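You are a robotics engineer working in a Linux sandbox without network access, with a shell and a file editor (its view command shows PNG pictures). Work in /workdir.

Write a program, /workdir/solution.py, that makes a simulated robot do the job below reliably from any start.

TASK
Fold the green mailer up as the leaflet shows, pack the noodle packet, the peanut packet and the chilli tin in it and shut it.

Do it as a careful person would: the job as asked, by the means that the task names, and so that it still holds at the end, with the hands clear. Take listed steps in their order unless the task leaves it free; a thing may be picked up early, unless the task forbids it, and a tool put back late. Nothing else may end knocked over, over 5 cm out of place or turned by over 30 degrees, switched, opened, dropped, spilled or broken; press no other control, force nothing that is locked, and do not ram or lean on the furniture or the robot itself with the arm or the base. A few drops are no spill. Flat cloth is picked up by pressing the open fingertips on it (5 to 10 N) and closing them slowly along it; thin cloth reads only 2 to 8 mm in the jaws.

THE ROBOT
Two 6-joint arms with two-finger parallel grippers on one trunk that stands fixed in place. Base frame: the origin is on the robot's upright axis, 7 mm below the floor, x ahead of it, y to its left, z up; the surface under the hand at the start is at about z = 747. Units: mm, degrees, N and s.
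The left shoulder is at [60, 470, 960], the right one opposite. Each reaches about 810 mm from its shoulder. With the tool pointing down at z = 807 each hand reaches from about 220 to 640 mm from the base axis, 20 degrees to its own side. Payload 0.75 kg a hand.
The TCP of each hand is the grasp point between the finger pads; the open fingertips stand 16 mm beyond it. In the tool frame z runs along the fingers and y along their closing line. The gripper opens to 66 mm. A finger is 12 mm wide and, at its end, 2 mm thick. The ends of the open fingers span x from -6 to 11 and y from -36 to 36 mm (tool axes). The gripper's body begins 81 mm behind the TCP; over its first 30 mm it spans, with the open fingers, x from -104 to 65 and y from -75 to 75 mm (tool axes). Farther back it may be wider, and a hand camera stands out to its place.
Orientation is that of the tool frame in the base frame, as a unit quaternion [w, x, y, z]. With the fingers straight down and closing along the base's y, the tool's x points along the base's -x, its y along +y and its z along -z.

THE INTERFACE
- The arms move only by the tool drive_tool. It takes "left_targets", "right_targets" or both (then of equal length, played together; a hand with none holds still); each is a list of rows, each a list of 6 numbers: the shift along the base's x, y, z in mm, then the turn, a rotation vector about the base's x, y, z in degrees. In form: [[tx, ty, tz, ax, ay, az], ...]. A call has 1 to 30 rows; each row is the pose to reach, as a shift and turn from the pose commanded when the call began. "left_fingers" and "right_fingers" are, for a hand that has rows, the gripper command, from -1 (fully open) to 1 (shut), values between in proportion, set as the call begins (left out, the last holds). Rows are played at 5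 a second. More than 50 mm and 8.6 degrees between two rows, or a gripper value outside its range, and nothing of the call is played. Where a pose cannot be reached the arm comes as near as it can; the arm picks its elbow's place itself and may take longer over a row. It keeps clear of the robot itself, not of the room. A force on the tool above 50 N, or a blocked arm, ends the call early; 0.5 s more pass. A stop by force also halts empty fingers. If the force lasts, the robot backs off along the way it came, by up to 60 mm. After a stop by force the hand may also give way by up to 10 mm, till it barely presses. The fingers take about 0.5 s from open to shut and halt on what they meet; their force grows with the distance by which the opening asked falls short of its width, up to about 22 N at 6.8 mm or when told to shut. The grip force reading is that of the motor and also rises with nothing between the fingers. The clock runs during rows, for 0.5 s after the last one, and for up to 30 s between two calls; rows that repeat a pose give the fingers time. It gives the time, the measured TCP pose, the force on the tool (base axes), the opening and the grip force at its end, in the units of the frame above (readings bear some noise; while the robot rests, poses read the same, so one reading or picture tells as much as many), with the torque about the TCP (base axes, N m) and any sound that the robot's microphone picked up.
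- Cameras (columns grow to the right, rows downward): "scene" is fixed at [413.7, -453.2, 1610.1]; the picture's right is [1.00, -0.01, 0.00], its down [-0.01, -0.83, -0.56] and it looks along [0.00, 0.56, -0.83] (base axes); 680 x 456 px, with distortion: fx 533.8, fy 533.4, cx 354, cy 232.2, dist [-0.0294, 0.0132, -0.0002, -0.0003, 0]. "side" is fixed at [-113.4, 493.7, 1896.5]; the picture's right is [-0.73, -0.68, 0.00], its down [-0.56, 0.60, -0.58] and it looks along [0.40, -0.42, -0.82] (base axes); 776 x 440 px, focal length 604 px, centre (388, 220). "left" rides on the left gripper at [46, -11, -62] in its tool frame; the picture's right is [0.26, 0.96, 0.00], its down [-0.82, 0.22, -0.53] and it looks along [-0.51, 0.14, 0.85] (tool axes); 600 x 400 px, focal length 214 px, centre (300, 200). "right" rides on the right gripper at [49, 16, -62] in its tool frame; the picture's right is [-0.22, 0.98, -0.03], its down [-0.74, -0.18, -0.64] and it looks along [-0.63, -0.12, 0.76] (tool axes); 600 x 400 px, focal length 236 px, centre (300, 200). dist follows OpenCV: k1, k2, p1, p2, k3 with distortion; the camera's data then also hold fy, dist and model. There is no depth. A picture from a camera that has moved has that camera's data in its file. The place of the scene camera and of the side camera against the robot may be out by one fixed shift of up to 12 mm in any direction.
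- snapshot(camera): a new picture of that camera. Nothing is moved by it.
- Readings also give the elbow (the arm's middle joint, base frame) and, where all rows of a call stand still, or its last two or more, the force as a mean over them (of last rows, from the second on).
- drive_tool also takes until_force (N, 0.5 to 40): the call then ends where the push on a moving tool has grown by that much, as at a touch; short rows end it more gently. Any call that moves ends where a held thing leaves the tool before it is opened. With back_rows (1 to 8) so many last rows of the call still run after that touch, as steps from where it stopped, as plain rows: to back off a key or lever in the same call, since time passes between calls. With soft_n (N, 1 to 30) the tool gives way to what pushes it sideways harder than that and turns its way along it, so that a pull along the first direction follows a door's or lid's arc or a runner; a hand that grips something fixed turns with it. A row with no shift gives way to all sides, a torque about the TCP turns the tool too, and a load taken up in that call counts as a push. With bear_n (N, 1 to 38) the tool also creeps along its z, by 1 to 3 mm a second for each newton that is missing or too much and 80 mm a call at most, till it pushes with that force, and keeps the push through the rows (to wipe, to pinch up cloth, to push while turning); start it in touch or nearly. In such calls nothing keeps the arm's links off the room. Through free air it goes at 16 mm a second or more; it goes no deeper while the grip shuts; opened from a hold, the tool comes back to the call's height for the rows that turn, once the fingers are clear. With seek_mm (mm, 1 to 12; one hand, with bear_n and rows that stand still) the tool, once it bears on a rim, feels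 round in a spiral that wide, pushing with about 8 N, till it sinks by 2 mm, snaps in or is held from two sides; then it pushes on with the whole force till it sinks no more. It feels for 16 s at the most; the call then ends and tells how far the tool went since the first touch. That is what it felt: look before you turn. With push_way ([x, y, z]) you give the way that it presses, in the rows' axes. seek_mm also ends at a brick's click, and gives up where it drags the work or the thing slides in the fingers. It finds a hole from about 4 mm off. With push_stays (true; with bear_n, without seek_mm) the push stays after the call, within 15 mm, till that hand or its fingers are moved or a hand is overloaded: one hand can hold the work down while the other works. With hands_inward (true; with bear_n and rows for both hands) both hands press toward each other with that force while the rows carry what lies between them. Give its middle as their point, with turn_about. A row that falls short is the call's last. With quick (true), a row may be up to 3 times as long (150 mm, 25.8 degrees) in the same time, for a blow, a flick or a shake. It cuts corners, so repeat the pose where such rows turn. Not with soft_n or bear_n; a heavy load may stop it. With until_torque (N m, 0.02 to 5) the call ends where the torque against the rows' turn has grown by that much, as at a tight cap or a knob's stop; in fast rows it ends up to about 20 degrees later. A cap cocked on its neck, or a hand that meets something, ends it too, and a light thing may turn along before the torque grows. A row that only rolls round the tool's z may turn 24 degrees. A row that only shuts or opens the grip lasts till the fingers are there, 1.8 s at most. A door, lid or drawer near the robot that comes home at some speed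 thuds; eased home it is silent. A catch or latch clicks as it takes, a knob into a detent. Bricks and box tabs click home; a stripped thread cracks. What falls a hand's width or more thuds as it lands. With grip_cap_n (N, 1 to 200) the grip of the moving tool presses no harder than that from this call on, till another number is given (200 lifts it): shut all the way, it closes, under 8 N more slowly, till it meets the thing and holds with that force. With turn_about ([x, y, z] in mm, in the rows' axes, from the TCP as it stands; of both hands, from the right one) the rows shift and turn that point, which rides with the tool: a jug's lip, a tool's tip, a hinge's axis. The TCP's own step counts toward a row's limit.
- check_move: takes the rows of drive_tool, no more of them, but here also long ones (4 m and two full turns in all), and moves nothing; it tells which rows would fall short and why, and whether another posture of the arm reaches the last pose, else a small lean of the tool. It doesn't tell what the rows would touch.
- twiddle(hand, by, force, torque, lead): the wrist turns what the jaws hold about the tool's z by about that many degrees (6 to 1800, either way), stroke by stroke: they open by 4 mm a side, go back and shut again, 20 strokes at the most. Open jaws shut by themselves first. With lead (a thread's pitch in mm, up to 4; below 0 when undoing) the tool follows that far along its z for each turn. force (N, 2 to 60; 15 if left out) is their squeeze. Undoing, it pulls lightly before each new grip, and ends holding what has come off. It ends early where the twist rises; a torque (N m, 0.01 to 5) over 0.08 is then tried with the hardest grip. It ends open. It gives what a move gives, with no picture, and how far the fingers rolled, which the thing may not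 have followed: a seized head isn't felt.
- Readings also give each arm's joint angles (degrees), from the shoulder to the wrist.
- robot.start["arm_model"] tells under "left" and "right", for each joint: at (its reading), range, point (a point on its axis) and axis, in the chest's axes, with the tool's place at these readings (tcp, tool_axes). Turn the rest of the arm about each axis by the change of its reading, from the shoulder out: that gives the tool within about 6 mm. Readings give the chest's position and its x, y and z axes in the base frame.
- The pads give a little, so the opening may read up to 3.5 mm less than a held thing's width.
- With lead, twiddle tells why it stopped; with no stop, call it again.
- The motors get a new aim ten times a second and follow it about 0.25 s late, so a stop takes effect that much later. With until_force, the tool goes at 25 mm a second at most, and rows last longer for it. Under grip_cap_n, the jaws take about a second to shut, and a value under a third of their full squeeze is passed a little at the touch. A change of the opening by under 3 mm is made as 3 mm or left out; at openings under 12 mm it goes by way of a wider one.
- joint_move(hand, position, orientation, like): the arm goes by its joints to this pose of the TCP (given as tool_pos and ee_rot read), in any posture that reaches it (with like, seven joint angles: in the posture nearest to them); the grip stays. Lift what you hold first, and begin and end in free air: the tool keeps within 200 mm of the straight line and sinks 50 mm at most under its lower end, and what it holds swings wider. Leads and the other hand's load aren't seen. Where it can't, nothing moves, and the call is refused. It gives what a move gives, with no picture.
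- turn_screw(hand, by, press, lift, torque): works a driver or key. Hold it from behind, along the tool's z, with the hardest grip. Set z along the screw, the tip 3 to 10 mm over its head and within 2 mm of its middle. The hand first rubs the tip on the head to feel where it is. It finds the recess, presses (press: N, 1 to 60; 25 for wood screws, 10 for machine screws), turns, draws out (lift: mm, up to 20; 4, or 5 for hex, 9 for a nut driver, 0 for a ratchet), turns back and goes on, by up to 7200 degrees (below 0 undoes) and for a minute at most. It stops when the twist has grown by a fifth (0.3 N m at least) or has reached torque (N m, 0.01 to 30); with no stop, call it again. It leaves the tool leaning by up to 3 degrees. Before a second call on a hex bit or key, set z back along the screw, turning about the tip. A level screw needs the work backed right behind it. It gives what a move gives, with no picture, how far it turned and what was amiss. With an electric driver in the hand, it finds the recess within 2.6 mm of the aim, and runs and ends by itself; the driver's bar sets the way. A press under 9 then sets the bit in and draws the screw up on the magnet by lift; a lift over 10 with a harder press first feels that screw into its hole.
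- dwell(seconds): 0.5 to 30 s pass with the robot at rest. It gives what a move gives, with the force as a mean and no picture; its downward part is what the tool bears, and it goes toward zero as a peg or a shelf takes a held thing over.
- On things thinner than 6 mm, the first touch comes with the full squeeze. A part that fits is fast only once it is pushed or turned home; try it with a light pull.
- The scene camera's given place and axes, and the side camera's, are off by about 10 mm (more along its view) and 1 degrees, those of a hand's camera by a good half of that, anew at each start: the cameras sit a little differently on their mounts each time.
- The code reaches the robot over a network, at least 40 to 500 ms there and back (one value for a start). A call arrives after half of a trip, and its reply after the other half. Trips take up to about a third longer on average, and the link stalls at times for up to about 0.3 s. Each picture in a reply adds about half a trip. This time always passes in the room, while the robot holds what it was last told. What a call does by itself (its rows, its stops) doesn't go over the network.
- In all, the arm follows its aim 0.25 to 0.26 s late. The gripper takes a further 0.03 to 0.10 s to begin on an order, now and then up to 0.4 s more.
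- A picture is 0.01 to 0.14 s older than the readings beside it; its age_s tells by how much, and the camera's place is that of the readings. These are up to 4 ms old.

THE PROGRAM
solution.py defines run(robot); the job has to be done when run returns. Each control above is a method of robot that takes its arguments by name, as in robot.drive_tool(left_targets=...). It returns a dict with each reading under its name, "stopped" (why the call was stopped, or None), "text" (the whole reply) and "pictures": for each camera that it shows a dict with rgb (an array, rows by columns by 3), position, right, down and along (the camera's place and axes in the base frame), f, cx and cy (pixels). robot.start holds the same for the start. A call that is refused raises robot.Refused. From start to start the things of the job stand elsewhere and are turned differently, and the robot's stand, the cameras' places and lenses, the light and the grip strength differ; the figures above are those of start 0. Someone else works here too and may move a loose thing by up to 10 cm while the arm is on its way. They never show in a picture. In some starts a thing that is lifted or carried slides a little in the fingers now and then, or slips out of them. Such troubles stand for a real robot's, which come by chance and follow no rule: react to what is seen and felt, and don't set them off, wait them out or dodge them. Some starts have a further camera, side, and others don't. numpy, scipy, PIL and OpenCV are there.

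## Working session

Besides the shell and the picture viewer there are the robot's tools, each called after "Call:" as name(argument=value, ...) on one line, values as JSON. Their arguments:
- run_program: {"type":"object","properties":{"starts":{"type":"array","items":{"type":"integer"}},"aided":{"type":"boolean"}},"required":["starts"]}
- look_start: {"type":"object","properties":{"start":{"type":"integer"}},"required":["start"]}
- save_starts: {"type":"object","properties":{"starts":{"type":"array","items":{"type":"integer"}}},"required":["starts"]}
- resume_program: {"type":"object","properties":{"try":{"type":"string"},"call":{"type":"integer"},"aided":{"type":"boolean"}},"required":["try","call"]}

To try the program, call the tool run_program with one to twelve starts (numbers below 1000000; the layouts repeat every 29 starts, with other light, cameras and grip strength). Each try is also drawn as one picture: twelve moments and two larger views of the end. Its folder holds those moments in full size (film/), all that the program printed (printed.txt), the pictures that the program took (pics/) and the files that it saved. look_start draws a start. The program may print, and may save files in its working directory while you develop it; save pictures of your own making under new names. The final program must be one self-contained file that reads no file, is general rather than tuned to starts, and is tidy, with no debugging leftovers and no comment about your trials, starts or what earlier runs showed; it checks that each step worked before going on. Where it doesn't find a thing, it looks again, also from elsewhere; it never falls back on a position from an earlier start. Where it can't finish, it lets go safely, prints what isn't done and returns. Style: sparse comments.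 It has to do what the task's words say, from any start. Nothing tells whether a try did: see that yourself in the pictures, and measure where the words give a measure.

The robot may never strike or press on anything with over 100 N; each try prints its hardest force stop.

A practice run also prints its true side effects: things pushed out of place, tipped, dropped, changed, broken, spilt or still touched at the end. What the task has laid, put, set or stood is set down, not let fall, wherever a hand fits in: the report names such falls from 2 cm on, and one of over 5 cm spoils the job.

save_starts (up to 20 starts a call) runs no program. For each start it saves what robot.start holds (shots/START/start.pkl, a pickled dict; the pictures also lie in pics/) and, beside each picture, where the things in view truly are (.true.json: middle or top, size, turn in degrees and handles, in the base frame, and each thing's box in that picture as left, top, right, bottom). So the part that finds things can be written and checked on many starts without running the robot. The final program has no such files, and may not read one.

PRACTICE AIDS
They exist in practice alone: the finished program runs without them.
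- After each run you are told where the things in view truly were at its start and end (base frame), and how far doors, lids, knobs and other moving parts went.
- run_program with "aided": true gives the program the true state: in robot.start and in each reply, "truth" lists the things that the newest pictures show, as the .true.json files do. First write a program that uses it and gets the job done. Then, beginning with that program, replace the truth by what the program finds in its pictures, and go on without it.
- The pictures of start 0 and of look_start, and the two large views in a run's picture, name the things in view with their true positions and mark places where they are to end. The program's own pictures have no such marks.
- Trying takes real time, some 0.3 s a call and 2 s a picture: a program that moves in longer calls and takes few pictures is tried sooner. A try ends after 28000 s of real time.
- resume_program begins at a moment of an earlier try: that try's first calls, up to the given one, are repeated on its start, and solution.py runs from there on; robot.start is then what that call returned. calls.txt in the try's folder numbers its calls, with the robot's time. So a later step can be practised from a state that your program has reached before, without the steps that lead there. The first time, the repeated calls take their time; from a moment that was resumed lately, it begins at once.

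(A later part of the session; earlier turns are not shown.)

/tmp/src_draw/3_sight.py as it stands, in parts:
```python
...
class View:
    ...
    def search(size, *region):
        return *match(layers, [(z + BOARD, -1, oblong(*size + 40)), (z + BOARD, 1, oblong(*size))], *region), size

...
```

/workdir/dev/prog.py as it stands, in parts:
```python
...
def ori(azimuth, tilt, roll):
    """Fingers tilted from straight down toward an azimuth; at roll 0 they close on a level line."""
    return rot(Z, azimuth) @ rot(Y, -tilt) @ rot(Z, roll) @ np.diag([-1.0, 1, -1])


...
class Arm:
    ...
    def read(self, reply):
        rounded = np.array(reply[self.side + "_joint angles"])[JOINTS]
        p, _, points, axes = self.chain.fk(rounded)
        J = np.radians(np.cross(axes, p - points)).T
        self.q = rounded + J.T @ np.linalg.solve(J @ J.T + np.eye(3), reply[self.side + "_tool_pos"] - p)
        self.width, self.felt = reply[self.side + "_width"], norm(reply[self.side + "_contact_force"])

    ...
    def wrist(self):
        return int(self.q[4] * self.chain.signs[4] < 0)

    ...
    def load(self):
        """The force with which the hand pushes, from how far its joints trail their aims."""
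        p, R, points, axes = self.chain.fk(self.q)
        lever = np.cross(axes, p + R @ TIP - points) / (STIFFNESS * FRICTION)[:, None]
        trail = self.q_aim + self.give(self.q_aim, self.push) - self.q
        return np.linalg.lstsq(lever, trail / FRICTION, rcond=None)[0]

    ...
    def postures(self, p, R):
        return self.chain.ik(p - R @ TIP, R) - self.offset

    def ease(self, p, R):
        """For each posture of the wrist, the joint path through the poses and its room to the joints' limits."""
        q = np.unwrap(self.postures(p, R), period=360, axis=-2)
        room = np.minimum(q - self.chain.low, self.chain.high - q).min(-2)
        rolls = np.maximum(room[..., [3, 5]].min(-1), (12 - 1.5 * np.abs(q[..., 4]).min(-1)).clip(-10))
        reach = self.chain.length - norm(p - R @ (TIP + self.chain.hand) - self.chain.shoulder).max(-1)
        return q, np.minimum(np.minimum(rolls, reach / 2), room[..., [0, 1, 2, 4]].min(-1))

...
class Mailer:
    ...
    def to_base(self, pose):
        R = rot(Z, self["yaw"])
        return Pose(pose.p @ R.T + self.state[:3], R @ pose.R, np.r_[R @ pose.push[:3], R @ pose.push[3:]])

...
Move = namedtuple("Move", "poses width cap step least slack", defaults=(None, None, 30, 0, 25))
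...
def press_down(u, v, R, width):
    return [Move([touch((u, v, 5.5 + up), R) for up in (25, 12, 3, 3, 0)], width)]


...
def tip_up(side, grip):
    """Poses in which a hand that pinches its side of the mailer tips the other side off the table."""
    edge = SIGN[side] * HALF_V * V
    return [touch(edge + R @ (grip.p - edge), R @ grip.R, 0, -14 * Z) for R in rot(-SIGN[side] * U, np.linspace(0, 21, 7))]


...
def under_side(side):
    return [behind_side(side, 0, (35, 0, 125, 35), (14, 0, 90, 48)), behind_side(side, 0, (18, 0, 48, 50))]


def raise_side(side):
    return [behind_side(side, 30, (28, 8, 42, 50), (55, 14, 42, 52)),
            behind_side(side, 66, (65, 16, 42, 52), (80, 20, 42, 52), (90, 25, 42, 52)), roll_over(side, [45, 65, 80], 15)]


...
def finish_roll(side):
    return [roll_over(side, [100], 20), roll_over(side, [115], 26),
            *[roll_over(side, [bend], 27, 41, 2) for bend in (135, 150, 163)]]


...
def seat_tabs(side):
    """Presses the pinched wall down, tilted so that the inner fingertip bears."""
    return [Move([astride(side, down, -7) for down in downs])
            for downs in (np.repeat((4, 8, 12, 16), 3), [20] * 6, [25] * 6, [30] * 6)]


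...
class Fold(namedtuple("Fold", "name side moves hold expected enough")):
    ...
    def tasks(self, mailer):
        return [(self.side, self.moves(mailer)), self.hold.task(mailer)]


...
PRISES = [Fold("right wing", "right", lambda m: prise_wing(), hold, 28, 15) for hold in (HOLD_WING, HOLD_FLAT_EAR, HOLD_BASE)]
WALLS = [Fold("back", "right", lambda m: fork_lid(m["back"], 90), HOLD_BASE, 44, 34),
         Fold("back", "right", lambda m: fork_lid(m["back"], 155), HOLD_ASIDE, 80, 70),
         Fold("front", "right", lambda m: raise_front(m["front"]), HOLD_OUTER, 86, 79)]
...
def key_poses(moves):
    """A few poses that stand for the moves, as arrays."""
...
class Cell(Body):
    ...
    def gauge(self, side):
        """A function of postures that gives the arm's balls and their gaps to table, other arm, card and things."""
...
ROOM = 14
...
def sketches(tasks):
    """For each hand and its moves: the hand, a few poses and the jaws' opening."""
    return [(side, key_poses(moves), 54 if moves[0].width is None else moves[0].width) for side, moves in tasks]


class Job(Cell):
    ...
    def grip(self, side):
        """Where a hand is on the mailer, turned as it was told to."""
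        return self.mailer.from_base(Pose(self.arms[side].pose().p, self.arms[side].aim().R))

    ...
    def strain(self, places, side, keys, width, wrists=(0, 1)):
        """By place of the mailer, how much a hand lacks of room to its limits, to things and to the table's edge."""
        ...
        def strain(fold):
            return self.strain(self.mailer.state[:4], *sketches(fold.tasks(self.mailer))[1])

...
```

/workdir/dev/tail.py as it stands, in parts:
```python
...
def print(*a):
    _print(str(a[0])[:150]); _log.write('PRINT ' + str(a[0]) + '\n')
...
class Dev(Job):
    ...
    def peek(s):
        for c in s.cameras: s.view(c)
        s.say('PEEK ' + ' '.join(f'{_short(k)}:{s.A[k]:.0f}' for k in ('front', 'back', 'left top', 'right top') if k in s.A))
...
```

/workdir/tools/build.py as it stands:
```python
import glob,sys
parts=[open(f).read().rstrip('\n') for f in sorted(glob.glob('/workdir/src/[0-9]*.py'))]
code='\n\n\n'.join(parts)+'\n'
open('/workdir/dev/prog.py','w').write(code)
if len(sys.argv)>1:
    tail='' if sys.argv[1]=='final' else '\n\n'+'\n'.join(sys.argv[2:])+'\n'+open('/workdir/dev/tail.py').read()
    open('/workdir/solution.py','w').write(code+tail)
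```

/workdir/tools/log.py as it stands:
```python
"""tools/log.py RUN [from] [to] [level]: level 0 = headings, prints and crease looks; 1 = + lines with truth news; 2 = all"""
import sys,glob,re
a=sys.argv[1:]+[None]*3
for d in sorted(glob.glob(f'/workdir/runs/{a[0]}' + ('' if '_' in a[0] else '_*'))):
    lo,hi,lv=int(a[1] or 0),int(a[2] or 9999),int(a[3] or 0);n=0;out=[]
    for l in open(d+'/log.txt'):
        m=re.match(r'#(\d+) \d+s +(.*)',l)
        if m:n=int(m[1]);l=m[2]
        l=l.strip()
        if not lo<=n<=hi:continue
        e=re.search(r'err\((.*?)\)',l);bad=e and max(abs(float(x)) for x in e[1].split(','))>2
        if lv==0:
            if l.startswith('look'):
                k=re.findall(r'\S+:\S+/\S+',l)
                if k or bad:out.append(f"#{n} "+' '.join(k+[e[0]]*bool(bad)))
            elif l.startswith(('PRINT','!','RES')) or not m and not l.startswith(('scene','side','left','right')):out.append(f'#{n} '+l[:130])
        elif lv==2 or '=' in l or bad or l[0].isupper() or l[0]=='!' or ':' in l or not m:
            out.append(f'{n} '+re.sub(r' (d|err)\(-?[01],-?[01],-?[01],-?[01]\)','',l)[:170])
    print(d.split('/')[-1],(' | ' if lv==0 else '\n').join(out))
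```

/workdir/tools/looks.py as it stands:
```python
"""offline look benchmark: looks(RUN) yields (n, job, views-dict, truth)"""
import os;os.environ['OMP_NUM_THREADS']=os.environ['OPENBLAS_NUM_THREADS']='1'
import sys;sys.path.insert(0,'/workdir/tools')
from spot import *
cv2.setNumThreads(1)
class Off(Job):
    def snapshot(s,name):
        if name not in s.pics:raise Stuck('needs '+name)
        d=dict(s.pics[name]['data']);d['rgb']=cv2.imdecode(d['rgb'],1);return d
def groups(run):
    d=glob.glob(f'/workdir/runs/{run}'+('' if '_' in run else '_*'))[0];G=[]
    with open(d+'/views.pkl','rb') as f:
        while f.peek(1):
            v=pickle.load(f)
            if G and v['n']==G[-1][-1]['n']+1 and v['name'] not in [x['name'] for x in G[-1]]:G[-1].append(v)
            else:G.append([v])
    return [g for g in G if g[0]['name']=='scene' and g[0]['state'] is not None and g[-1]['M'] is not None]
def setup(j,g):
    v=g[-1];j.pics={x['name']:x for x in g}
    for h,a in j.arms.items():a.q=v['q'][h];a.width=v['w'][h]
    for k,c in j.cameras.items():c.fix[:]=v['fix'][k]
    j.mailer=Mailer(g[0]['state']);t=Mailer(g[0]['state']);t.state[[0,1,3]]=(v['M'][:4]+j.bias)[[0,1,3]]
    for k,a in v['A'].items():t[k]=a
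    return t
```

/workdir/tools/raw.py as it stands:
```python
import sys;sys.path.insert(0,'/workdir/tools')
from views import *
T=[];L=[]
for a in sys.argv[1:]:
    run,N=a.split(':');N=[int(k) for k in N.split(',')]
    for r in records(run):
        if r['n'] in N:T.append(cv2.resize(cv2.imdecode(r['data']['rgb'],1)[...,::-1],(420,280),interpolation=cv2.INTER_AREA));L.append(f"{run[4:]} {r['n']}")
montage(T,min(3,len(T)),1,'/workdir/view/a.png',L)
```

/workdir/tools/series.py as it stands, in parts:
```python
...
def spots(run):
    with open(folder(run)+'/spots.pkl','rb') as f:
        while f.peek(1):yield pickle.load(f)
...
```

```bash
cd /workdir && python3 tools/log.py 157_start23 424 470 1; python3 tools/log.py 157_start28 361 445 1; cat tools/spot.py
```

```text
157_start23 424 r(9,-90,4) e(0,0,-1) L(-1,0,-15) w2 M=372,-182,736,14,0
431 r(7,-93,5) e(0,-1,0) L(-9,-2,-9) w2 M=373,-188,764,14,18 Rbe=89 Router=18
433 r(7,-91,4) e(0,-1,0) L(23,8,-35) w2 M=372,-183,736,14,0 Router=5 Louter=15 Ltop=8 Linner=7
436 look (375,-182,735,14) Louter:15/14
437 l(4,161,84) e(1,2,-1) L(1,-4,0) w30 Louter=48 Ltop=17 Linner=10
438 l(8,98,86) e(2,1,2) L(3,-11,-6) w66 Louter=86 Lwing=-2
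439 l(10,71,61) e(4,2,9) L(5,-21,-11) w66 F30 Lbe=110 Louter=91 Lfe=99 Ltop=34 Linner=33
439 PLACE (358,-109,735,-0)
441 r(8,-97,4) e(0,0,-0) L(2,2,-23) w2 M=355,-118,736,1,0 Rbe=92 Lbe=91 Lfe=92 Ltop=32 Linner=30
447 l(11,71,47) e(4,0,5) L(-2,3,-1) w63 Ltop=34 Linner=63
448 !  stopped in row 4 (left hand): the held thing left the tool; the commanded pose is now the measured one Lbe=96 Linner=77
449 l(11,73,38) e(5,1,1) L(-8,12,5) w54 Linner=86
450 l(9,77,32) e(6,1,1) L(-2,2,1) w41 Linner=106
451 l(6,81,27) e(4,1,0) L(-3,3,3) w29 Linner=119
452 l(3,84,23) e(2,0,-1) L(0,-1,3) w24 Lbe=91 Lfe=90 Ltop=37 Linner=126
453 l(2,87,23) e(5,-3,3) L(-5,8,6) w24 Linner=129
454 l(-1,89,23) e(2,-2,-6) L(-7,12,9) w8 Ltop=55 Linner=124
455 l(-1,90,21) e(2,-1,-6) L(-5,8,-7) w9 Ltop=59 Linner=120
456 l(-1,90,21) e(2,-1,-6) L(-5,7,-11) w9 M=353,-117,736,2,0
460 l(-1,89,22) e(0,-1,0) L(1,-2,-0) w26 Ltop=55 Linner=114
464 look (356,-115,735,2) d(-2,1,0,1) back:86/91
465 l(-3,93,82) e(0,3,-4) L(0,-1,4) w26 Louter=52 Lfe=88 Ltop=32 Linner=74
467 l(-4,93,81) e(-1,2,-5) L(0,0,2) w0 Louter=48
468 l(-3,93,82) e(0,2,-4) L(0,0,1) w26 Louter=52
468 PRINT locking the left side: the tabs did not click
157_start28 361 look (421,-194,746,19) Lfe:89/94
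361 STEP 4 locking the left side
362 r(6,-93,5) e(1,1,2) L(-5,-1,1) w2 front=84
363 r(-24,-124,84) e(-1,0,-0) L(0,0,-0) w28 back=81
372 r(11,-89,8) e(2,1,3) L(-7,0,-0) w2 M=419,-197,747,20,0 Rfe=92 Rbe=93 back=85
373 r(9,-90,5) e(-1,0,-2) L(3,0,-11) w2 back=88
377 PLACE (433,-64,746,30)
377 PLACE (433,-66,746,29)
379 r(6,-89,5) e(0,0,-0) L(-4,0,-13) w2 M=427,-72,747,31,0 Rfe=95
386 r(7,-88,7) e(0,1,-1) L(-4,-1,-10) w2 M=429,-76,772,31,16 Router=16
388 r(7,-87,5) e(0,0,-0) L(3,0,-14) w2 M=428,-72,747,31,0 Router=4 Louter=16 Ltop=8 Linner=7
391 look (431,-70,746,32) Louter:21/15
392 l(4,161,83) e(1,2,-2) L(0,-11,-9) w30 Louter=50 Ltop=14
393 l(6,98,85) e(-1,1,1) L(1,-19,-8) w66 Louter=90
394 l(7,72,51) e(1,3,-1) L(1,-19,-9) w66 Ltop=65 Linner=14
394 PLACE (424,-84,746,0)
396 r(7,-88,5) e(0,0,-1) L(-4,-3,-13) w2 M=420,-88,747,0,0 Linner=10
400 l(9,71,46) e(2,0,4) L(3,-5,-4) w63 Ltop=82
401 l(12,72,41) e(6,0,4) L(-2,1,0) w53 Ltop=88 Linner=22
401 PRINT locking the left side: the left hand does not reach [426. -10. 777.]
402 l(-2,99,84) e(2,0,-0) L(-3,3,1) w66 Louter=72 Ltop=57 Linner=10
405 l(-8,108,112) e(1,-1,-1) L(-2,3,3) w66 Louter=51 Ltop=46 Linner=8
411 r(-21,-111,86) e(0,2,0) L(0,-1,2) w28 back=81
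417 look (425,-87,746,0) Louter:51/51 Ltop:53/46 Linner:0/8 Lwing:-1/1 back:88/81
422 look (425,-87,746,1) err(-1,-2,0,-0) back:88/81
424 r(10,-89,6) e(1,1,1) L(-2,-1,-2) w2 Rfe=91
425 r(10,-90,5) e(-1,-1,-1) L(1,1,-15) w2 Rbe=90
429 look (425,-88,746,1) err(0,-2,0,-0) back:88/82
429 PLACE (424,-84,746,-1)
431 l(7,133,64) e(0,1,1) L(-1,1,2) w66 Louter=59 Ltop=50
432 l(10,74,55) e(4,5,2) L(-1,0,-2) w66 Louter=91 Ltop=64 Linner=10
433 l(9,71,45) e(2,0,3) L(0,-1,-4) w63 Ltop=79 Linner=16
434 l(12,72,44) e(6,0,7) L(-4,4,-0) w55 M=422,-90,747,0,0 Ltop=82 Linner=24
435 l(4,77,30) e(0,2,-0) L(-2,2,-1) w42 Linner=55
436 l(2,81,26) e(0,1,-0) L(-3,4,1) w33 Lfe=90 Louter=88 Lbe=89 Linner=70
437 l(2,84,25) e(1,0,1) L(-1,1,-3) w23 Ltop=80 Linner=83
438 l(-3,88,24) e(0,-2,4) L(0,1,1) w23 Linner=88
439 l(-3,89,27) e(0,-1,-2) L(-4,5,4) w8 Ltop=68 Linner=112
440 l(-3,91,24) e(0,0,-3) L(-3,4,-11) w9 Ltop=74 Linner=106
"""load(RUN, n) -> Dev-like Job at that spot (offline)"""
import sys,glob,pickle;sys.path[:0]=['/workdir/dev']
import prog
from prog import *
np.set_printoptions(precision=1,suppress=True,linewidth=200)
class Mock:
    class Refused(Exception):pass
    def __init__(s,st):s.start=st
def _unpack(t):
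    k, v = t
    return Block(*v) if k == 'Block' else Pose(*v) if k == 'Pose' else Mailer(v) if k == 'Mailer' else {a: _unpack(b) for a, b in v.items()} if k == 'dict' else v
def load(run,n,cls=None):
    d=glob.glob(f'/workdir/runs/{run}'+('' if '_' in run else '_*'))[0]
    st,marks=pickle.load(open(d+'/marks.pkl','rb'));sp=None
    with open(d+'/spots.pkl','rb') as f:
        while f.peek(1):
            x=pickle.load(f)
            if x[0]<=n:sp=x
    s=(cls or Job)(Mock(st));d=sp[1]
    s.__dict__.update({k: _unpack(v) for k, v in d[0].items()})
    for h, a in s.arms.items(): a.__dict__.update({k: _unpack(v) for k, v in d[1][h].items()})
    for k, c in s.cameras.items():
        c.fix[:] = d[2][k]['fix'][1]; c.__dict__.update({a: _unpack(b) for a, b in d[2][k].items() if a != 'fix'})
    for v in s.first.values(): v.place()
    return s
```

```bash
cd /workdir && sed -n '/^def fit/,/^def find_leaflet/p' src/3_sight.py | head -150; cat tools/wallbench.py
```

```text
def fit(views, mailer, spread, reaches, cameras=()):
    """Moves the mailer, and the given cameras, onto the edges in the views.

    Returns how many edges agree in each view, and the doubt left in the mailer's state.
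    """
    n = len(STATE)
    prior = np.diag(1 / (np.concatenate([spread] + [camera.spread for camera in cameras]) ** 2 + 1e-6))
    moved = np.concatenate([np.zeros(n)] + [camera.fix for camera in cameras])
    for reach in reaches:
        frames, twists, rows = mailer.frames(), mailer.twists(), []
        for view in views:
            view.place()
            panels, offsets, slopes = view.edges(*frames, reach)
            own = -slopes @ view.twists.T
            J = np.hstack([slopes @ twists.T * MOVED_BY[panels]] + [own * (c is view.camera) for c in cameras])
            rows.append((J, own[:, 6:] * view.camera.jitter, offsets, offsets.copy()))
        scale = max(0.5, reach / 5)
        for _ in range(4):
            H, g, shakes = prior.copy(), -prior @ moved, []
            for J, shake, offsets, rest in rows:
                w = 1 / (scale ** 2 + rest ** 2) / 4
                shakes.append(np.linalg.solve(shake.T * w @ shake + np.eye(6), shake.T * w))
                steady = (J - shake @ (shakes[-1] @ J)).T * w
                H, g = H + steady @ J, g + steady @ offsets
            step = np.linalg.solve(H, g)
            for (J, shake, offsets, rest), solver in zip(rows, shakes):
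                rest[:] = offsets - J @ step
                rest -= shake @ (solver @ rest)
        moved += step
        mailer.state += step[:n]
        for camera, part in zip(cameras, step[n:].reshape(-1, 12)):
            camera.fix += part
    for view in views:
        view.place()
    return np.array([np.sum(np.abs(row[3]) < 1.2) for row in rows]), np.sqrt(np.diag(np.linalg.inv(H)))


def locate(views, mailer, creases, rng=None):
    """The mailer as the views show it, the share of its outline that agrees, and the doubt in its place.

    The named creases may have any angle. With a random generator the search reaches far.
    """
    named = [STATE.index(name) for name in creases]
    springy = ["lid"] if mailer["right top"] > 10 else [k for k in ("front", "back") if mailer[k] > 10 > mailer["left top"]]
    walls = [STATE.index(name) for name in springy]
    steps, price = np.zeros((2, len(STATE)))
    steps[STATE.index("lid")] = mailer["back"] > 10
    for keys, step, cost in (([0, 1], 48, 0.06), (3, 16, 0.2), (walls, 12, 0.5), (named, 24, 0.04)):
        steps[keys], price[keys] = step, cost

    def score(state):
        frames = Mailer(state).frames()
        return sum(view.cover(*frames) for view in views) - np.abs(state - mailer.state) @ price

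    state = mailer.state
    if rng:
        state = breed(lambda states: [-score(s) for s in states], state, Mailer([70, 70, 0, 15]).state, rng)
    state = climb(score, climb(score, state, Mailer(steps[:4]).state, 4), steps, 4)
    for k in named:
        other = max((np.r_[state[:k], angle, state[k + 1:]] for angle in range(-75, 121, 15)), key=score)
        if score(other) > score(state) + 3:
            state = climb(score, other, steps, 4)
    seen = Mailer(state)
    if score(state) < score(np.r_[mailer.state[:4], state[4:]]) + 5 * len(views):
        seen.state[:4] = mailer.state[:4]
    spread = np.r_[5, 5, 0.3, 3, np.where((np.abs(state) < 3) & (steps == 0), 0.7, 2.5)[4:]]
    spread[walls + named] = 8
    doubt = fit(views, seen, spread, (8, 5, 3, 3))[1]
    good, bad = np.sum([view.agreement(*seen.frames()) for view in views], 0)
    seen.state = np.where(steps > 0, seen.state, mailer.state)
    return seen, good / (good + bad + 10), np.max(doubt[[0, 1, 3]] / [1, 1, 0.6])


def level_grid(low, high, cell):
    return np.stack(np.meshgrid(*(np.arange(a, b, cell) for a, b in zip(low, high))), -1)


def stamp(parts, yaw, cell):
    """A picture of (weight, outline) parts, turned about its middle."""
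    half = int(max(norm(outline).max() for _, outline in parts) / cell) + 3
    image = np.zeros((2 * half + 1, 2 * half + 1), np.float32)
    for weight, outline in parts:
        corners = outline @ rot(Z, yaw)[:2, :2].T / cell + half
        cv2.fillPoly(image, [np.round(8 * corners).astype(np.int32)], weight, shift=3)
    return image


def match(layers, shapes, yaws, low, high, cell):
    """Finds where level shapes (height, weight, outline) best cover the (view, map) layers: x, y, yaw and score."""
    grid = level_grid(low, high, cell)
    maps = {z: np.mean([sample(layer, view.project(np.insert(grid, 2, z, 2))) for view, layer in layers], 0)
            for z in {shape[0] for shape in shapes}}
    best = (0, 0, 0, -np.inf)
    for yaw in yaws:
        kernels = {z: stamp([shape[1:] for shape in shapes if shape[0] == z], yaw, cell) for z in maps}
        score = sum(cv2.filter2D(maps[z], -1, kernels[z], borderType=cv2.BORDER_CONSTANT) for z in maps)
        score /= sum(kernel.clip(0).sum() for kernel in kernels.values())
        if score.max() > best[3]:
            best = (*grid.reshape(-1, 2)[score.argmax()], yaw, score.max())
    return best


def oblong(length, width):
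    return np.array([(1, 1), (-1, 1), (-1, -1), (1, -1)]) * [length / 2, width / 2]


def find_blank(views, z):
    shapes = [(z, 1, panel.outline[:, :2]) for panel in PANELS.values()]
    x, y, yaw, score = match([(v, v.green) for v in views], shapes, range(-180, 180, 6), (0, -700), (1000, 700), 8.0)
    return Mailer([x, y, z, yaw]) if score > 0.3 else None


def find_leaflet(views, z):
import sys,re;sys.path.insert(0,'/workdir/tools')
from looks import *
def one(run):
    d='/workdir/runs/'+run;L=open(d+'/log.txt').read();a,b=[int(re.search(r'#(\d+) \d+s STEP %d'%k,L)[1]) for k in (2,4)]
    j=load(run,9999,Off);out=[]
    for g in [g for g in groups(run) if a<=g[-1]['n']<=b+20][::3]:
        for noside in (0,1):
            t=setup(j,g);m=j.mailer
            for k in STATE[4:]:
                if abs(m[k]-t[k])>25:m[k]=t[k]
            views=[j.view(k) for k in j.pics if not(noside and k=='side')]
            s=locate(views,m,())[0];s=locate(views,s,())[0];out.append([noside]+[s[k]-t[k] for k in ('front','back','lid')])
    o=np.array(out);return run+' lid %.0f '%t['lid']+' | '.join(' '.join(f'{x.mean():.1f}±{x.std():.1f}' for x in o[o[:,0]==k,1:].T) for k in (0,1))
if __name__=='__main__':
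    from multiprocessing import Pool
    for r in Pool(2).imap(one,sys.argv[1:]):print(r)
```

```bash
cd /workdir && cat > tools/backest.py <<'E'
import sys,glob,pickle,numpy as np
for r in sys.argv[1:]:
  for d in sorted(glob.glob(f'/workdir/runs/{r}'+('' if '_' in r else '_*'))):
    st,marks=pickle.load(open(d+'/marks.pkl','rb'))
    if 4 not in marks:continue
    a,b=marks[2][0],marks[4][0]+70;o=[];last=None
    with open(d+'/spots.pkl','rb') as f:
        S={}
        while f.peek(1):
            n,x=pickle.load(f);S[n]=x[0]
    L=[int(l.split()[0][1:]) for l in open(d+'/log.txt') if ' look (' in l]
    for n in L:
        if a<=n<=min(b,marks.get(5,[9999])[0]-15):
            m=S[n]['mailer'][1];A={k:v[1] for k,v in S[n]['A'][1].items()};c=np.array([m[5],A['back'],m[6],A.get('lid',0)])
            if last is None or abs(c-last).max()>2.5:o.append('%d:%.0f/%.0f,%.0f/%.0f'%(n,*c));last=c
    print(d.split('start')[-1],' '.join(o).replace('-0','0'))
E
python3 tools/backest.py 157
```

```text
12 122:80/81,2/0 153:78/79,2/1 179:75/76,2/1 208:78/78,-1/0 221:89/88,-2/0 239:87/88,1/0
16 145:82/86,6/0 158:81/83,5/1 197:80/80,1/1 221:82/82,1/0 243:86/88,2/0
18 199:78/78,0/0 280:76/74,-2/0 301:76/74,1/1 356:85/87,4/0 388:86/87,0/0 438:85/87,3/0
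2 128:81/83,0/-4 174:76/77,-1/-2 193:79/81,0/-4 218:87/91,2/-4 236:90/90,-2/-4 307:86/90,-1/-4 327:86/86,-4/-5
20 147:79/80,1/0 196:74/75,2/1 233:86/91,7/0
23 143:82/85,5/0 153:81/83,3/0 193:80/80,2/1 277:89/90,1/0 308:91/90,-2/-1 372:89/86,-6/-1 383:89/87,-3/-1 389:85/87,2/-1 404:81/86,5/-1 416:92/92,-1/-1
25 149:81/83,-3/-20 157:78/78,0/0 161:79/83,2/-4 187:80/83,0/-5 195:77/77,-4/-5 215:75/82,3/-6 223:79/82,-2/-6 235:89/90,-5/-6 309:86/90,-3/-6 329:86/84,-5/-6
26 145:80/82,-6/-9 182:77/76,-10/-9 190:76/76,-7/-9 198:79/80,-8/-10 218:83/86,-3/-10 226:85/86,-6/-9 245:86/86,-9/-9 271:88/86,-12/-9
27 123:83/86,4/0 137:82/83,4/1 174:80/80,2/1 190:81/83,4/0 211:90/90,-1/0
28 177:79/80,2/0 215:76/78,5/1 237:77/78,1/-1 263:73/75,3/0 282:73/78,7/0 307:86/90,6/0 315:88/90,3/0 366:80/81,1/0 377:89/88,-1/0 417:88/81,-3/0
```

```bash
cd /workdir && for r in runs/157_* runs/154_*; do echo $(basename $r) $(grep -E " front=1[3-6][0-9]" $r/log.txt | cut -c1-110); done
```

```text
157_start12 #163 235s r(1,29,24) e(3,-1,-4) L(-1,-6,-4) w34 front=160 Lfe=-70 Rfe=-70
157_start13
157_start16 #178 332s r(2,30,25) e(3,0,-3) L(1,-2,-6) w34 front=158 Rfe=-64 Lfe=-64
157_start18 #233 382s r(0,30,33) e(2,0,5) L(12,6,-25) w35 F33 M=385,-185,737,-2,0 front=146 Lfe=-30 Rfe=-13
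157_start2 #160 276s r(6,29,26) e(8,-1,-3) L(-1,-6,-7) w34 front=159 Rfe=-68 Lfe=-68
157_start20 #178 305s r(1,30,34) e(3,0,6) L(12,8,-21) w33 F30 M=377,-50,737,1,0 front=146 Lfe=-28 Rfe=-18
157_start23 #210 335s r(1,30,26) e(3,0,-3) L(-6,-6,-2) w34 Rfe=-61 front=157 Lfe=-61
157_start25 #181 337s r(2,32,27) e(3,2,-1) L(-1,-6,-7) w33 Lfe=-63 front=158 Rfe=-63
157_start26 #168 302s r(3,31,26) e(4,1,-3) L(0,-6,-5) w34 front=160 Lfe=-69 Rfe=-69
157_start27 #156 265s r(2,29,25) e(3,-1,-4) L(2,-2,-6) w33 front=160 Rfe=-69 Lfe=-69
157_start28 #223 401s r(0,30,31) e(1,0,3) L(13,3,-19) w33 Rfe=-32 front=150 Lfe=-33
157_start8
154_start16 #226 439s r(2,30,26) e(3,0,-2) L(1,-3,-2) w34 front=158 Rfe=-62 Lfe=-62
154_start18 #303 493s r(1,31,34) e(3,1,5) L(12,7,-25) w34 F31 M=388,-178,737,-3,0 front=145 Lfe=-31 Rfe=-12
154_start20
154_start21 #258 441s r(1,30,31) e(2,0,2) L(10,3,-16) w34 front=152 Rfe=-39 Lfe=-42
154_start22 #253 431s r(3,32,33) e(4,2,4) L(6,0,-14) w34 M=423,-193,732,6,0 Lfe=-30 front=149
154_start23 #161 269s r(2,30,26) e(3,0,-3) L(0,-3,-4) w34 Rfe=-63 front=158 Lfe=-63
154_start24 #191 386s r(1,31,26) e(3,1,-3) L(0,-5,-5) w33 front=158 Lfe=-63 Rfe=-63
154_start25 #204 387s r(3,31,25) e(4,1,-3) L(-1,-6,-6) w32 Lfe=-71 front=160 Rfe=-71
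154_start28 #195 371s r(0,30,31) e(1,0,3) L(5,0,-12) w34 Rfe=-33 front=151 Lfe=-39
154_start4 #230 373s ? head pan, tilt: [-22.9, 52.3] Rfe=-44 front=154 Lfe=-45 #231 375s ? head pan, tilt: [-22.9, 52.3] Rfe=-63 front=158 Lfe=-63
154_start5 #160 256s r(0,30,26) e(2,0,-3) L(-3,-5,-4) w34 Rfe=-60 front=158 Lfe=-60
154_start6 #143 229s r(1,30,30) e(2,0,2) L(9,3,-16) w34 front=152 Lfe=-40 Rfe=-38
```

```bash
cd /workdir && python3 tools/build.py && python3 - <<'E'
import sys;sys.path.insert(0,'tools')
from spot import *
j=load('157_start28',400);a=j.arms['left'];print(a.q,j.mailer.state[:4])
k=j.mailer.to_base(key_poses(finish_roll('left')+seat_tabs('left')));q,room=a.ease(k.p,k.R);print(room);print(q[a.wrist()])
j=load('157_start28',381);a=j.arms['left']
k=j.mailer.to_base(key_poses(under_side('left')+raise_side('left')+finish_roll('left')+seat_tabs('left')));q,room=a.ease(k.p,k.R);print(room);print(q[:,::3,3:].reshape(2,-1))
j=load('157_start23',390);a=j.arms['right'];print(a.q,j.mailer.state[:4])
k=j.mailer.to_base(key_poses([Move(tip_up('right',j.grip('right')))]));q,room=a.ease(k.p,k.R);print(room);print(q)
E
```

```text
[  47.6   41.4   90.  -113.5  -14.5  160.3] [423.6 -85.6 746.3   0.8]
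[13.3 -0.6]
[[  47.8   41.7   90.  -113.5  -14.3  160.2]
 [  51.7   41.5   89.6 -166.    -8.4  211.3]
 [  55.1   43.    84.8 -201.8  -19.8  248.2]
 [  57.1   45.1   79.6 -206.3  -30.4  253.5]
 [  58.6   47.5   74.3 -207.9  -39.9  255.3]
 [  60.7   56.7   53.9 -205.7  -66.4  251.8]]
[-4.   6.6]
[[ -67.8   10.7  144.9 -170.4   34.2  246.  -164.7   18.   239.4 -153.3   13.4  228.7  -43.4   38.7  117.5  -22.6   85.6   96.3]
 [ 112.2  -10.2  -35.1    9.6  -33.7   66.    15.3  -17.5   59.4   26.7  -12.9   48.7  136.6  -38.3  -62.5  157.4  -85.2  -83.7]]
[ 36.6  26.3 128.8 -96.3  11.9 111.2] [ 380.7 -182.7  735.3   12.5]
[-3.  43.2]
[[[  36.5   26.2  128.8  -96.    11.7  110.7]
  [  28.    25.8  132.1 -212.    10.   225. ]
  [  23.6   26.8  133.  -231.    17.7  242.8]]

 [[  36.5   26.2  128.8   84.   -10.4  -69.3]
  [  28.    25.8  132.1  -32.    -8.8   45. ]
  [  23.6   26.8  133.   -51.   -16.5   62.8]]]
```

```bash
cd /workdir && python3 - <<'E'
import sys,re;sys.path.insert(0,'tools')
from spot import *
for d in sorted(glob.glob('runs/157_*')):
    L=open(d+'/log.txt').read();n=int(re.search(r'#(\d+) \d+s CREASE right wing',L)[1]);j=load(d[5:],n);now=j.mailer.state[:4];a=j.arms['left']
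    o=[]
    for f in PRISES+WALLS[:1]:
        s,k,w=sketches(f.tasks(j.mailer))[1];b=j.mailer.to_base(k);q,room=a.ease(b.p,b.R)
        o.append('%.0f(j1 %.0f r %.0f)'%(ROOM-j.strain(now,s,k,w)**.25,q[0,:,1].max(),room.max()))
    print(d[5:],n,now,*o)
E
python3 tools/log.py 157_start13 49 330 0 | cut -c1-1500; python3 tools/log.py 157_start8 49 330 0 | cut -c1-1500
```

```text
157_start12 52 [ 335.  -126.9  748.1    0.2] 14(j1 53 r 17) 14(j1 46 r 24) 14(j1 44 r 26) 14(j1 44 r 26)
157_start13 60 [ 345.2 -223.9  745.7   -2.4] 1(j1 69 r 1) 11(j1 59 r 11) 10(j1 60 r 10) 10(j1 60 r 10)
157_start16 50 [ 329.6 -231.7  741.2   17.2] 12(j1 58 r 12) 14(j1 53 r 17) -5(j1 60 r 10) -5(j1 60 r 10)
157_start18 49 [ 240.4 -178.7  736.6  -11.3] 12(j1 58 r 12) 14(j1 51 r 19) -34(j1 48 r 22) -34(j1 48 r 22)
157_start2 59 [341.  -73.2 732.3 -13. ] 12(j1 58 r 12) 14(j1 51 r 19) 14(j1 43 r 27) 14(j1 43 r 27)
157_start20 54 [336.3 -44.8 737.4  -1.6] 14(j1 49 r 21) 14(j1 43 r 27) 14(j1 38 r 32) 14(j1 38 r 32)
157_start23 65 [ 347.5 -218.9  735.3    3.2] 4(j1 66 r 4) 12(j1 58 r 12) 10(j1 60 r 10) 10(j1 60 r 10)
157_start25 71 [ 296.9 -114.9  740.4   -0.3] 14(j1 50 r 20) 14(j1 44 r 26) 3(j1 41 r 29) 3(j1 41 r 29)
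157_start26 55 [ 330.3 -139.6  741.7   20. ] 14(j1 47 r 23) 14(j1 43 r 27) -5(j1 46 r 24) -5(j1 46 r 24)
157_start27 54 [ 323.6 -189.8  733.9   -0.9] 9(j1 61 r 9) 14(j1 53 r 17) 14(j1 53 r 17) 14(j1 53 r 17)
157_start28 57 [ 383.3 -204.6  746.3   -3.6] -5(j1 75 r -5) 9(j1 61 r 9) 9(j1 61 r 9) 9(j1 61 r 9)
157_start8 76 [ 403.9 -267.4  746.1   14.3] -6(j1 76 r -6) 6(j1 64 r 6) -12(j1 82 r -12) -12(j1 82 r -12)
157_start13 #72 PRINT folding the right wing: row 3 (row 3: joint 2 at its end (1 is at the shoulder); short by 13.0 mm and 1.0 degrees) | #77 Rwing:0/0 | #84 PRINT folding the right wing: row 2 (row 2: joint 2 at its end (1 is at the shoulder); short by 11.0 mm and 1.0 degrees) | #89 Rwing:0/0 | #96 PRINT folding the right wing: row 2 (row 2: joint 2 at its end (1 is at the shoulder); short by 11.0 mm and 1.0 degrees) | #101 Rwing:0/0 | #108 PRINT folding the right wing: row 3 (row 3: joint 2 at its end (1 is at the shoulder); short by 13.0 mm and 1.0 degrees) | #113 Rwing:0/0 | #120 PRINT folding the right wing: row 3 (row 3: joint 2 at its end (1 is at the shoulder); short by 12.0 mm and 1.0 degrees) | #125 Rwing:0/0 | #132 PRINT folding the right wing: row 3 (row 3: joint 2 at its end (1 is at the shoulder); short by 12.0 mm and 1.0 degrees) | #138 Rwing:0/0 | #138 PRINT STUCK step 1: the right wing does not stay folded | #142 PRINT marks 0:0 1:49 sim 200 real 292
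157_start8 #97 Rwing:5/6 | #111 Rwing:20/22 | #127 PRINT folding the back: row 1 (row 1: joint 2 at its end (1 is at the shoulder); short by 11.0 mm and 1.0 degrees) | #133 back:-0/-0 | #141 PRINT folding the back: row 1 (row 1: joint 2 at its end (1 is at the shoulder); short by 13.0 mm and 1.0 degrees) | #146 back:-0/-0 | #153 PRINT folding the back: row 1 (row 1: joint 2 at its end (1 is at the shoulder); short by 14.0 mm and 1.0 degrees) | #158 back:-0/-0 | #164 PRINT folding the back: row 3 (row 3: joint 2 at its end (1 is at the shoulder); short by 5.0 mm and 1.0 degrees) | #169 back:-0/-0 | #182 PRINT folding the back: row 4 (row 4: joint 2 at its end (1 is at the shoulder); short by 7.0 mm and 1.0 degrees) | #189 back:0/0 | #201 PRINT folding the back: row 4 (row 4: joint 2 at its end (1 is at the shoulder); short by 8.0 mm and 1.0 degrees) | #207 back:-0/0 | #207 PRINT STUCK step 1: the back does not stay folded | #212 PRINT marks 0:0 1:50 sim 278 real 451
```

```bash
cd /workdir && python3 tools/log.py 157_start8 50 182 1 | grep -vE "joint 2 at|^[0-9]+ \?" | cut -c1-120
```

```text
157_start8 50 spot chilli (370,188,762) 1.41 err(9,2,-1,-8)
50 spot peanut (414,108,762) 1.21 err(10,0,-1,-1)
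50 spot noodle (410,6,762) 1.13 err(8,1,-2,-2)
50 CAL bias 8.8 1.8 -0.9 -0.5
50 scene 5.1 3.0 -3.1 -0.8 -0.7 1.0
50 right -1.1 -0.1 0.0 3.1 -2.4 -4.2 3.0 3.2 4.6 -0.1 -0.3 -0.4
50 left 1.3 0.4 -0.1 -4.2 -2.9 2.3 -0.9 5.9 2.7 -0.2 -0.5 -0.6
50 side -3.0 -4.7 -9.4 0.3 -0.7 0.4
50 STEP 1 raising the back wall
50 PLACE (408,-262,746,19)
52 r(-39,195,70) e(1,-1,0) L(-3,-4,3) w0 M=403,-300,747,11,0
57 r(78,-118,69) e(-1,-1,-1) L(-1,0,1) w0 M=397,-269,747,14,0
73 r(288,-69,69) e(0,1,-1) L(-1,0,1) w0 M=395,-269,747,15,0
76 CREASE right wing
76 PLACE (399,-261,746,8)
88 r(189,-113,7) e(2,-8,1) L(2,4,-2) w44 M=397,-269,747,15,0 Rwing=4
89 r(187,-109,4) e(0,-1,0) L(-1,0,-2) w66 Rwing=1
91 r(190,-108,47) e(3,-12,1) L(2,4,-3) w34 M=398,-269,756,16,5 Lfe=4 Louter=5 Lbe=5 lid=3 Rwing=24 Lwing=3
92 r(186,-113,72) e(-1,-1,-1) L(2,0,-1) w66 M=398,-269,747,16,0 Lfe=1 Louter=0 Lbe=-0 lid=0 Rwing=6
97 look (407,-268,746,16) d(3,-1,0,1) Rwing:5/6
97 PLACE (407,-262,746,11)
102 r(189,-110,8) e(2,-5,1) L(-1,4,-0) w46 Rwing=12
103 r(188,-110,4) e(1,-3,-0) L(-4,1,-0) w66 Rwing=8
104 r(189,-104,4) e(2,1,-0) L(-12,3,2) w57 M=400,-270,747,17,0
105 r(188,-98,45) e(1,-1,-1) L(-5,2,3) w32 M=400,-270,751,17,2 lid=2 Rwing=48
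106 r(188,-116,73) e(1,-3,1) L(8,1,-5) w66 M=400,-270,747,17,0 lid=0 Rwing=22
111 look (409,-268,746,17) d(2,0,0,1) Rwing:20/22
111 CREASE back
111 PLACE (386,-256,746,5)
117 r(3,-202,72) e(0,0,2) L(1,0,-3) w0 M=378,-258,747,5,0
133 look (386,-256,746,5) back:-0/-0
133 PLACE (386,-256,746,5)
146 look (386,-256,746,5) back:-0/-0
146 PLACE (387,-256,746,5)
147 go1 l(-19,65,34) e(0,-1,3) L(2,-6,-3) w60 M=376,-257,747,5,0 noodle=401,7,764,-176,0
158 look (385,-255,746,5) back:-0/-0
158 PLACE (385,-257,746,4)
159 go1 l(-18,66,31) e(1,0,0) L(0,0,1) w60 peanut=404,110,763,-27,0 chilli=362,188,763,-172,0
169 look (384,-254,746,4) back:-0/-0
169 PLACE (382,-257,746,5)
176 r(189,-108,17) e(2,-4,3) L(-1,1,-0) w2 Rwing=31
179 PLACE (384,-257,746,5)
```

View /workdir/shots/8/pics/000_scene.png

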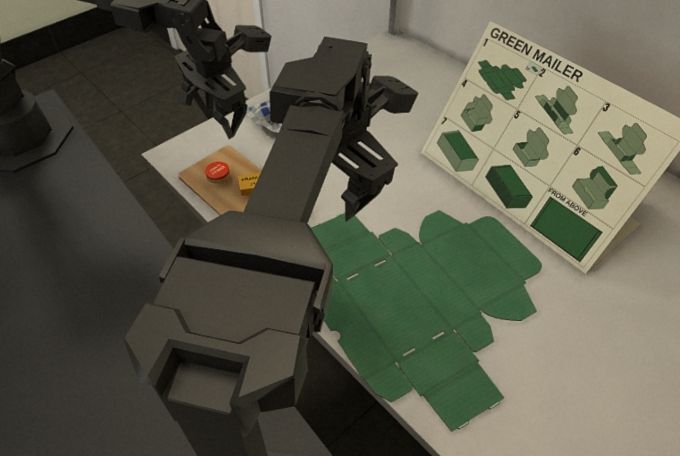

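```bash
cd /workdir && python3 - <<'E'
import sys,re;sys.path.insert(0,'tools')
from spot import *
j=load('157_start8',146);now=j.mailer.state[:4];a=j.arms['left'];print(now,a.offset)
def show(name,mv):
    s,k,w=sketches([('left',mv)])[0];b=j.mailer.to_base(k);q,room=a.ease(b.p,b.R)
    print(name,'%.0f(j1 %.0f r %.0f)'%(ROOM-j.strain(now,s,k,w)**.25,q[0,:,1].max(),room.max()),end='; ')
for v in (66,78):
  for az in (-79,-70):
    for t in (38,48,58):show((v,az,t),press_down(-19,v,ori(az,t,0),60))
    print()
for n in 'HOLD_ASIDE','HOLD_OUTER':show(n,globals()[n].moves(0))
print()
# clearance to the card as it rises
for az,t,v,u,w in ((-79,38,66,-19,60),(-79,50,66,-19,60),(-79,55,76,-19,60),(-75,55,74,-19,60),(-79,55,76,-10,60)):
    b=j.mailer.to_base(press_down(u,v,ori(az,t,0),w)[0].poses[-1]);q=a.postures(b.p,b.R)[0];o=[]
    for back in (0,45,90,100):
        j.mailer['back']=back;g=j.gauge('left')(q,w)[1];o.append(g[:,2].min())
    print(az,t,v,u,q[1],np.array(o),g[20:].min(0))
E
grep -l . runs/1[3-5]*_start8/log.txt | while read f; do echo $f $(grep -h "PRINT" $f | tail -1 | cut -c1-100); done
```

```text
[ 385.9 -255.8  746.1    4.7] [ 1.3  0.4 -0.1 -4.2 -2.9  2.3]
(66, -79, 38) -4(j1 74 r -4); (66, -79, 48) 4(j1 66 r 4); (66, -79, 58) 5(j1 65 r 5); 
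(66, -70, 38) -3(j1 73 r -3); (66, -70, 48) 4(j1 66 r 4); (66, -70, 58) 6(j1 64 r 6); 
(78, -79, 38) 1(j1 69 r 1); (78, -79, 48) 6(j1 63 r 7); (78, -79, 58) 7(j1 62 r 8); 
(78, -70, 38) 2(j1 68 r 2); (78, -70, 48) 7(j1 63 r 7); (78, -70, 58) 8(j1 62 r 8); 
HOLD_ASIDE 9(j1 53 r 17); HOLD_OUTER 7(j1 63 r 7); 
-79 38 66 -19 74.09521996472365 [ 68.8  43.5   5.5 -11.6] [ -7.6  43.3 -11.6  80.5  67.4 343.3  65.2 176.8 164.8  79.8]
-79 50 66 -19 65.70995766361037 [68.8 39.5 17.7  6.6] [-26.1  66.4   6.6  77.1  70.5 344.4  52.3 168.9 143.9  60.4]
-79 55 76 -19 62.83532655093782 [68.8 38.3 19.4 11.5] [-34.2  73.6  22.4  75.1  73.8 345.3  39.3 154.3 128.5  44.1]
-75 55 74 -19 62.81264267072034 [68.8 42.7 24.1 15.1] [-34.2  69.   25.5  70.2  67.  351.5  43.  161.  136.1  43.8]
-79 55 76 -10 63.59732518413767 [68.8 29.8 11.2  2.5] [-34.2  82.1  18.4  84.1  78.3 336.5  38.1 151.3 124.   43.9]
runs/138_start8/log.txt PRINT marks 0:0 1:50 sim 489 real 524
runs/157_start8/log.txt PRINT marks 0:0 1:50 sim 278 real 451
```

```bash
cd /workdir && python3 tools/log.py 157_start16 448 480 2 | cut -c1-150; grep -h "spot" runs/157_start16/log.txt | tail -32 | grep chilli | cut -c1-80
```

```text
157_start16 448 look (348,-128,741,-14)
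448 STEP 6 packing the goods
448 PLACE (365,-85,741,-19)
450 r(-2,-93,25) e(0,0,-0) L(0,0,-15) w8 M=369,-86,742,-19,0
452 look (366,-88,741,-19) d(1,-3,0,-0)
453 r(-3,-90,25) e(1,0,1) L(1,2,-3) w8
454 r(-29,-119,106) e(-1,0,-1) L(1,1,2) w28
457 go3 r(89,-342,219) e(-1,0,-0) L(2,1,-1) w28
458 l(-55,73,100) e(0,0,-1) L(-2,2,1) w66
459 go1 l(-29,271,188) e(1,0,2) L(1,0,-0) w66
460 spot chilli (488,108,757) 1.19 err(0,3,1,-69)
460 spot peanut (404,80,757) 0.85 err(1,4,1,-6)
460 spot noodle (332,108,757) 0.64 err(1,3,1,1)
464 look (367,-87,741,-19)
465 go1 l(41,221,97) e(-1,0,1) L(1,0,-2) w66
466 spot chilli (488,108,757) 1.21 err(0,2,1,-69)
467 l(52,223,36) e(0,0,1) L(0,0,-2) w62
468 l(53,223,15) e(1,0,1) L(1,-1,-4) w62
469 l(53,223,14) e(1,0,0) L(-5,2,5) w44
470 l(51,223,86) e(-1,0,-3) L(1,0,2) w43 chilli=489,108,830,69,0
472 !  stopped (left hand): the held thing left the tool; the commanded pose is now the measured one M=369,-88,742,-19,0 chilli=367,36,762,-116,139
474 go2 l(-7,-33,120) e(-1,-1,2) L(2,-2,-0) w0 chilli=370,34,761,-118,140
474 go4 l(-7,-33,120) e(-1,-1,2) L(2,-2,-0) w0
477 look (366,-90,741,-18) d(-1,-3,0,1)
478 l(-5,-32,119) e(1,0,1) L(-4,4,2) w0
478 PRINT packing the chilli tin: the fingers lost their hold
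479 l(-6,-32,178) e(-1,0,-1) L(2,-2,-1) w30
480 l(-7,-33,176) e(-1,-1,-3) L(-4,4,3) w66
#487 890s spot chilli (506,204,748) 0.26 err(140,172,-12,-62)
#489 894s spot chilli (394,78,757) 0.25 err(27,45,-3,-62)
#491 898s spot chilli (286,57,757) 0.27 err(-81,25,-3,-62)
#493 902s spot chilli (396,76,757) 0.19 err(29,44,-3,-62)
#495 906s spot chilli (520,266,748) 0.24 err(153,233,-12,-62)
#497 910s spot chilli (492,212,748) 0.24 err(125,180,-12,-62)
#499 914s spot chilli (508,206,748) 0.22 err(142,174,-12,-62)
#501 919s spot chilli (386,78,757) 0.24 err(19,45,-3,-62)
#503 923s spot chilli (284,57,757) 0.26 err(-83,25,-3,-62)
#505 927s spot chilli (330,82,757) 0.21 err(-37,50,-3,-62)
```

```bash
cd /workdir && sed -n '/^def find_leaflet/,$p' src/3_sight.py; sed -n '1,/^class Camera/p' src/3_sight.py
```

```text
def find_leaflet(views, z):
    """Finds the stand by its dark green drawings, given as bars (up its face, to the left, width, weight)."""
    bars = [(up, *bar) for up in (26, 48, 68) for bar in ((-60, 280, -1.5), (-122, 104, 1), (5, 90, 1))]
    bars += [(68, 135, 70, 1), (215, 135, 95, 1), (2, -60, 260, -0.7), (92, -60, 260, -0.7)]
    shapes = [(z + up * cos(LEAFLET_LEAN), weight, oblong(10, width) + (up * sin(LEAFLET_LEAN), left))
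              for up, left, width, weight in bars]
    layers = [(view, view.green.clip(0)) for view in views]
    x, y, yaw, score = match(layers, shapes, range(-30, 31, 2), (300, -700), (1100, 500), 5.0)
    R = rot(Z, yaw) @ rot(Y, LEAFLET_LEAN)
    return Block([x, y, z] + R @ [60, 0, 150], R, np.array([60, 205, 155])) if score * len(views) > 0.5 else None


def wood(view):
    warm = np.minimum(-view.chroma[..., 0] / 0.05, (view.chroma[..., 1] - view.chroma[..., 0]) / 0.14)
    return np.clip(warm - 1.2, -0.5, 1) * view.lit


def find_board(views, z):
    layers, size = [(view, wood(view)) for view in views], np.array([300, 140])
    shapes = [(z + BOARD, -1, oblong(*size + 40)), (z + BOARD, 1, oblong(*size))]
    *at, yaw, score = match(layers, shapes, range(-90, 90, 4), (0, -700), (1000, 700), 6.0)
    region = yaw + np.arange(-3, 4, 1.5), np.subtract(at, 220), np.add(at, 220), 3.0
    fits = {size: match(layers, [(z + BOARD, 1, oblong(*size))], *region) for size in product(range(280, 330, 12), (132, 140, 148))}
    size = max(fits, key=lambda size: fits[size][3] * np.prod(size))
    return Block(np.r_[fits[size][:2], z], rot(Z, fits[size][2]), np.r_[size, 2 * BOARD] / 2) if score > 0.25 else None


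Good = namedtuple("Good", "name outline yaws tint")
PEANUTS = Good("peanut packet", oblong(66, 44), range(0, 180, 4), lambda r, b: np.minimum(b - 0.35, b + r) / 0.3)
TIN = Good("chilli tin", 24 * rot(Z, np.arange(0, 360, 10))[:, :2, 0], [0], lambda r, b: (-r - 0.35 * b - 0.25) / 0.1)
NOODLES = Good("noodle packet", oblong(96, 42), range(0, 180, 3), lambda r, b: (0.2 - np.hypot(0.7 * r, b)) / 0.08)


def contours(image):
    """Edges as complex numbers, whose angle is twice that of their normal."""
    down, right = np.gradient(np.atleast_3d(cv2.GaussianBlur(image, (0, 0), 0.6)), axis=(0, 1))
    return np.sum((right + 1j * down) ** 2, 2)


def find_good(view, good, tops, cell):
    """Finds a good by its outline, colour and print among a grid of places for its top; also gives the score."""
    px = view.project(tops)
    edges, lit = contours(sample(np.log(view.rgb + 20), px)), sample(view.lit * (view.green < 0), px)
    edges *= cv2.erode(lit, np.ones((3, 3))) / (np.abs(edges) + 0.001)
    face = (good.tint(*sample(view.chroma, px).T).T.clip(-1, 1) + 1) * lit * (0.3 + 0.3 * np.abs(edges))
    best = (None, -np.inf)
    for yaw, outline in product(good.yaws, good.outline * np.reshape([0.94, 1, 1.06], (3, 1, 1))):
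        shape = stamp([(1, outline)], yaw, cell)
        rim = contours(shape).conj()
        score = fftconvolve(edges, rim / np.abs(rim).sum(), "same").real * (0.5 + cv2.filter2D(face, -1, shape / shape.sum()))
        if score.max() > best[1]:
            top = tops.reshape(-1, 3)[score.argmax()]
            best = Block(top - THICK / 2 * Z, rot(Z, yaw), np.r_[outline.max(0) + cell / 2, THICK / 2]), score.max()
    return best
# ---------------------------------------------------------------- sight

def sample(image, px):
    px = np.atleast_3d(px.T).T.astype(np.float32) if px.ndim < 3 else px.astype(np.float32)
    out = cv2.remap(image, px[..., 0], px[..., 1], cv2.INTER_LINEAR, borderMode=cv2.BORDER_CONSTANT)
    return out[0] if len(out) == 1 else out


def climb(score, x, steps, halvings):
    """Raises a score by steps along each coordinate."""
    best = score(x)
    moves = np.diag(steps)[np.flatnonzero(steps)].astype(float)
    for _ in range(halvings):
        before = -np.inf
        while best > before:
            before = best
            for move in np.vstack([moves, -moves]):
                tried = score(x + move)
                if tried > best:
                    best, x = tried, x + move
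        moves /= 2
    return x


def breed(cost, x, spread, rng):
    """Lowers a cost, which takes many points at once, by scattering ever closer round the best ones."""
    best, costs = x[None], cost(x[None])
    for count, share in ((300, 1), (200, 0.4), (150, 0.16), (100, 0.06)):
        new = rng.choice(best, count) + rng.normal(size=(count, len(x))) * spread * share
        best, costs = np.vstack([best, new]), np.r_[costs, cost(new)]
        best, costs = best[np.argsort(costs)[:6]], np.sort(costs)[:6]
    return best[0]


class Camera:
```

```bash
cd /workdir && for f in runs/1[2-5]*/log.txt; do if grep -q "STEP 6" $f; then echo -n "$(echo $f | cut -d/ -f2 | sed s/_start/:/) "; awk '/STEP 6/{p=1} /STEP 7/{p=0} p&&/PRINT pack|left the tool|thud/{print "\n    " substr($0,1,175)}' $f | sed 's/the commanded pose is now the measured one//'; fi; done; echo; python3 tools/raw.py 157_start16:466,487,503
```

```text
131:12 135:1 
    PRINT packing the noodle packet: it is no longer where it was

    PRINT packing the noodle packet: it is no longer where it was
135:6 137:28 137:9 138:9 140:0 140:1 140:10 
    #383 623s !  stopped in row 6 (left hand): the held thing left the tool;  peanut=454,206,753,-49,0

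    PRINT packing the peanut packet: the fingers lost their hold
140:11 
    PRINT packing the chilli tin: the fingers lost their hold
140:12 140:13 140:15 140:3 140:7 142:14 142:17 142:19 142:6 142:9 154:21 154:22 
    PRINT packing the chilli tin: the fingers lost their hold
154:23 154:24 154:4 
    #578 883s !  stopped in row 5 (left hand): the held thing left the tool; 

    PRINT packing the noodle packet: the fingers lost their hold
154:5 154:6 157:12 157:16 
    #472 870s !  stopped (left hand): the held thing left the tool;  M=369,-88,742,-19,0 chilli=367,36,762,-116,139

    PRINT packing the chilli tin: the fingers lost their hold
157:18 157:2 157:20 157:26 157:27 157:28 
```

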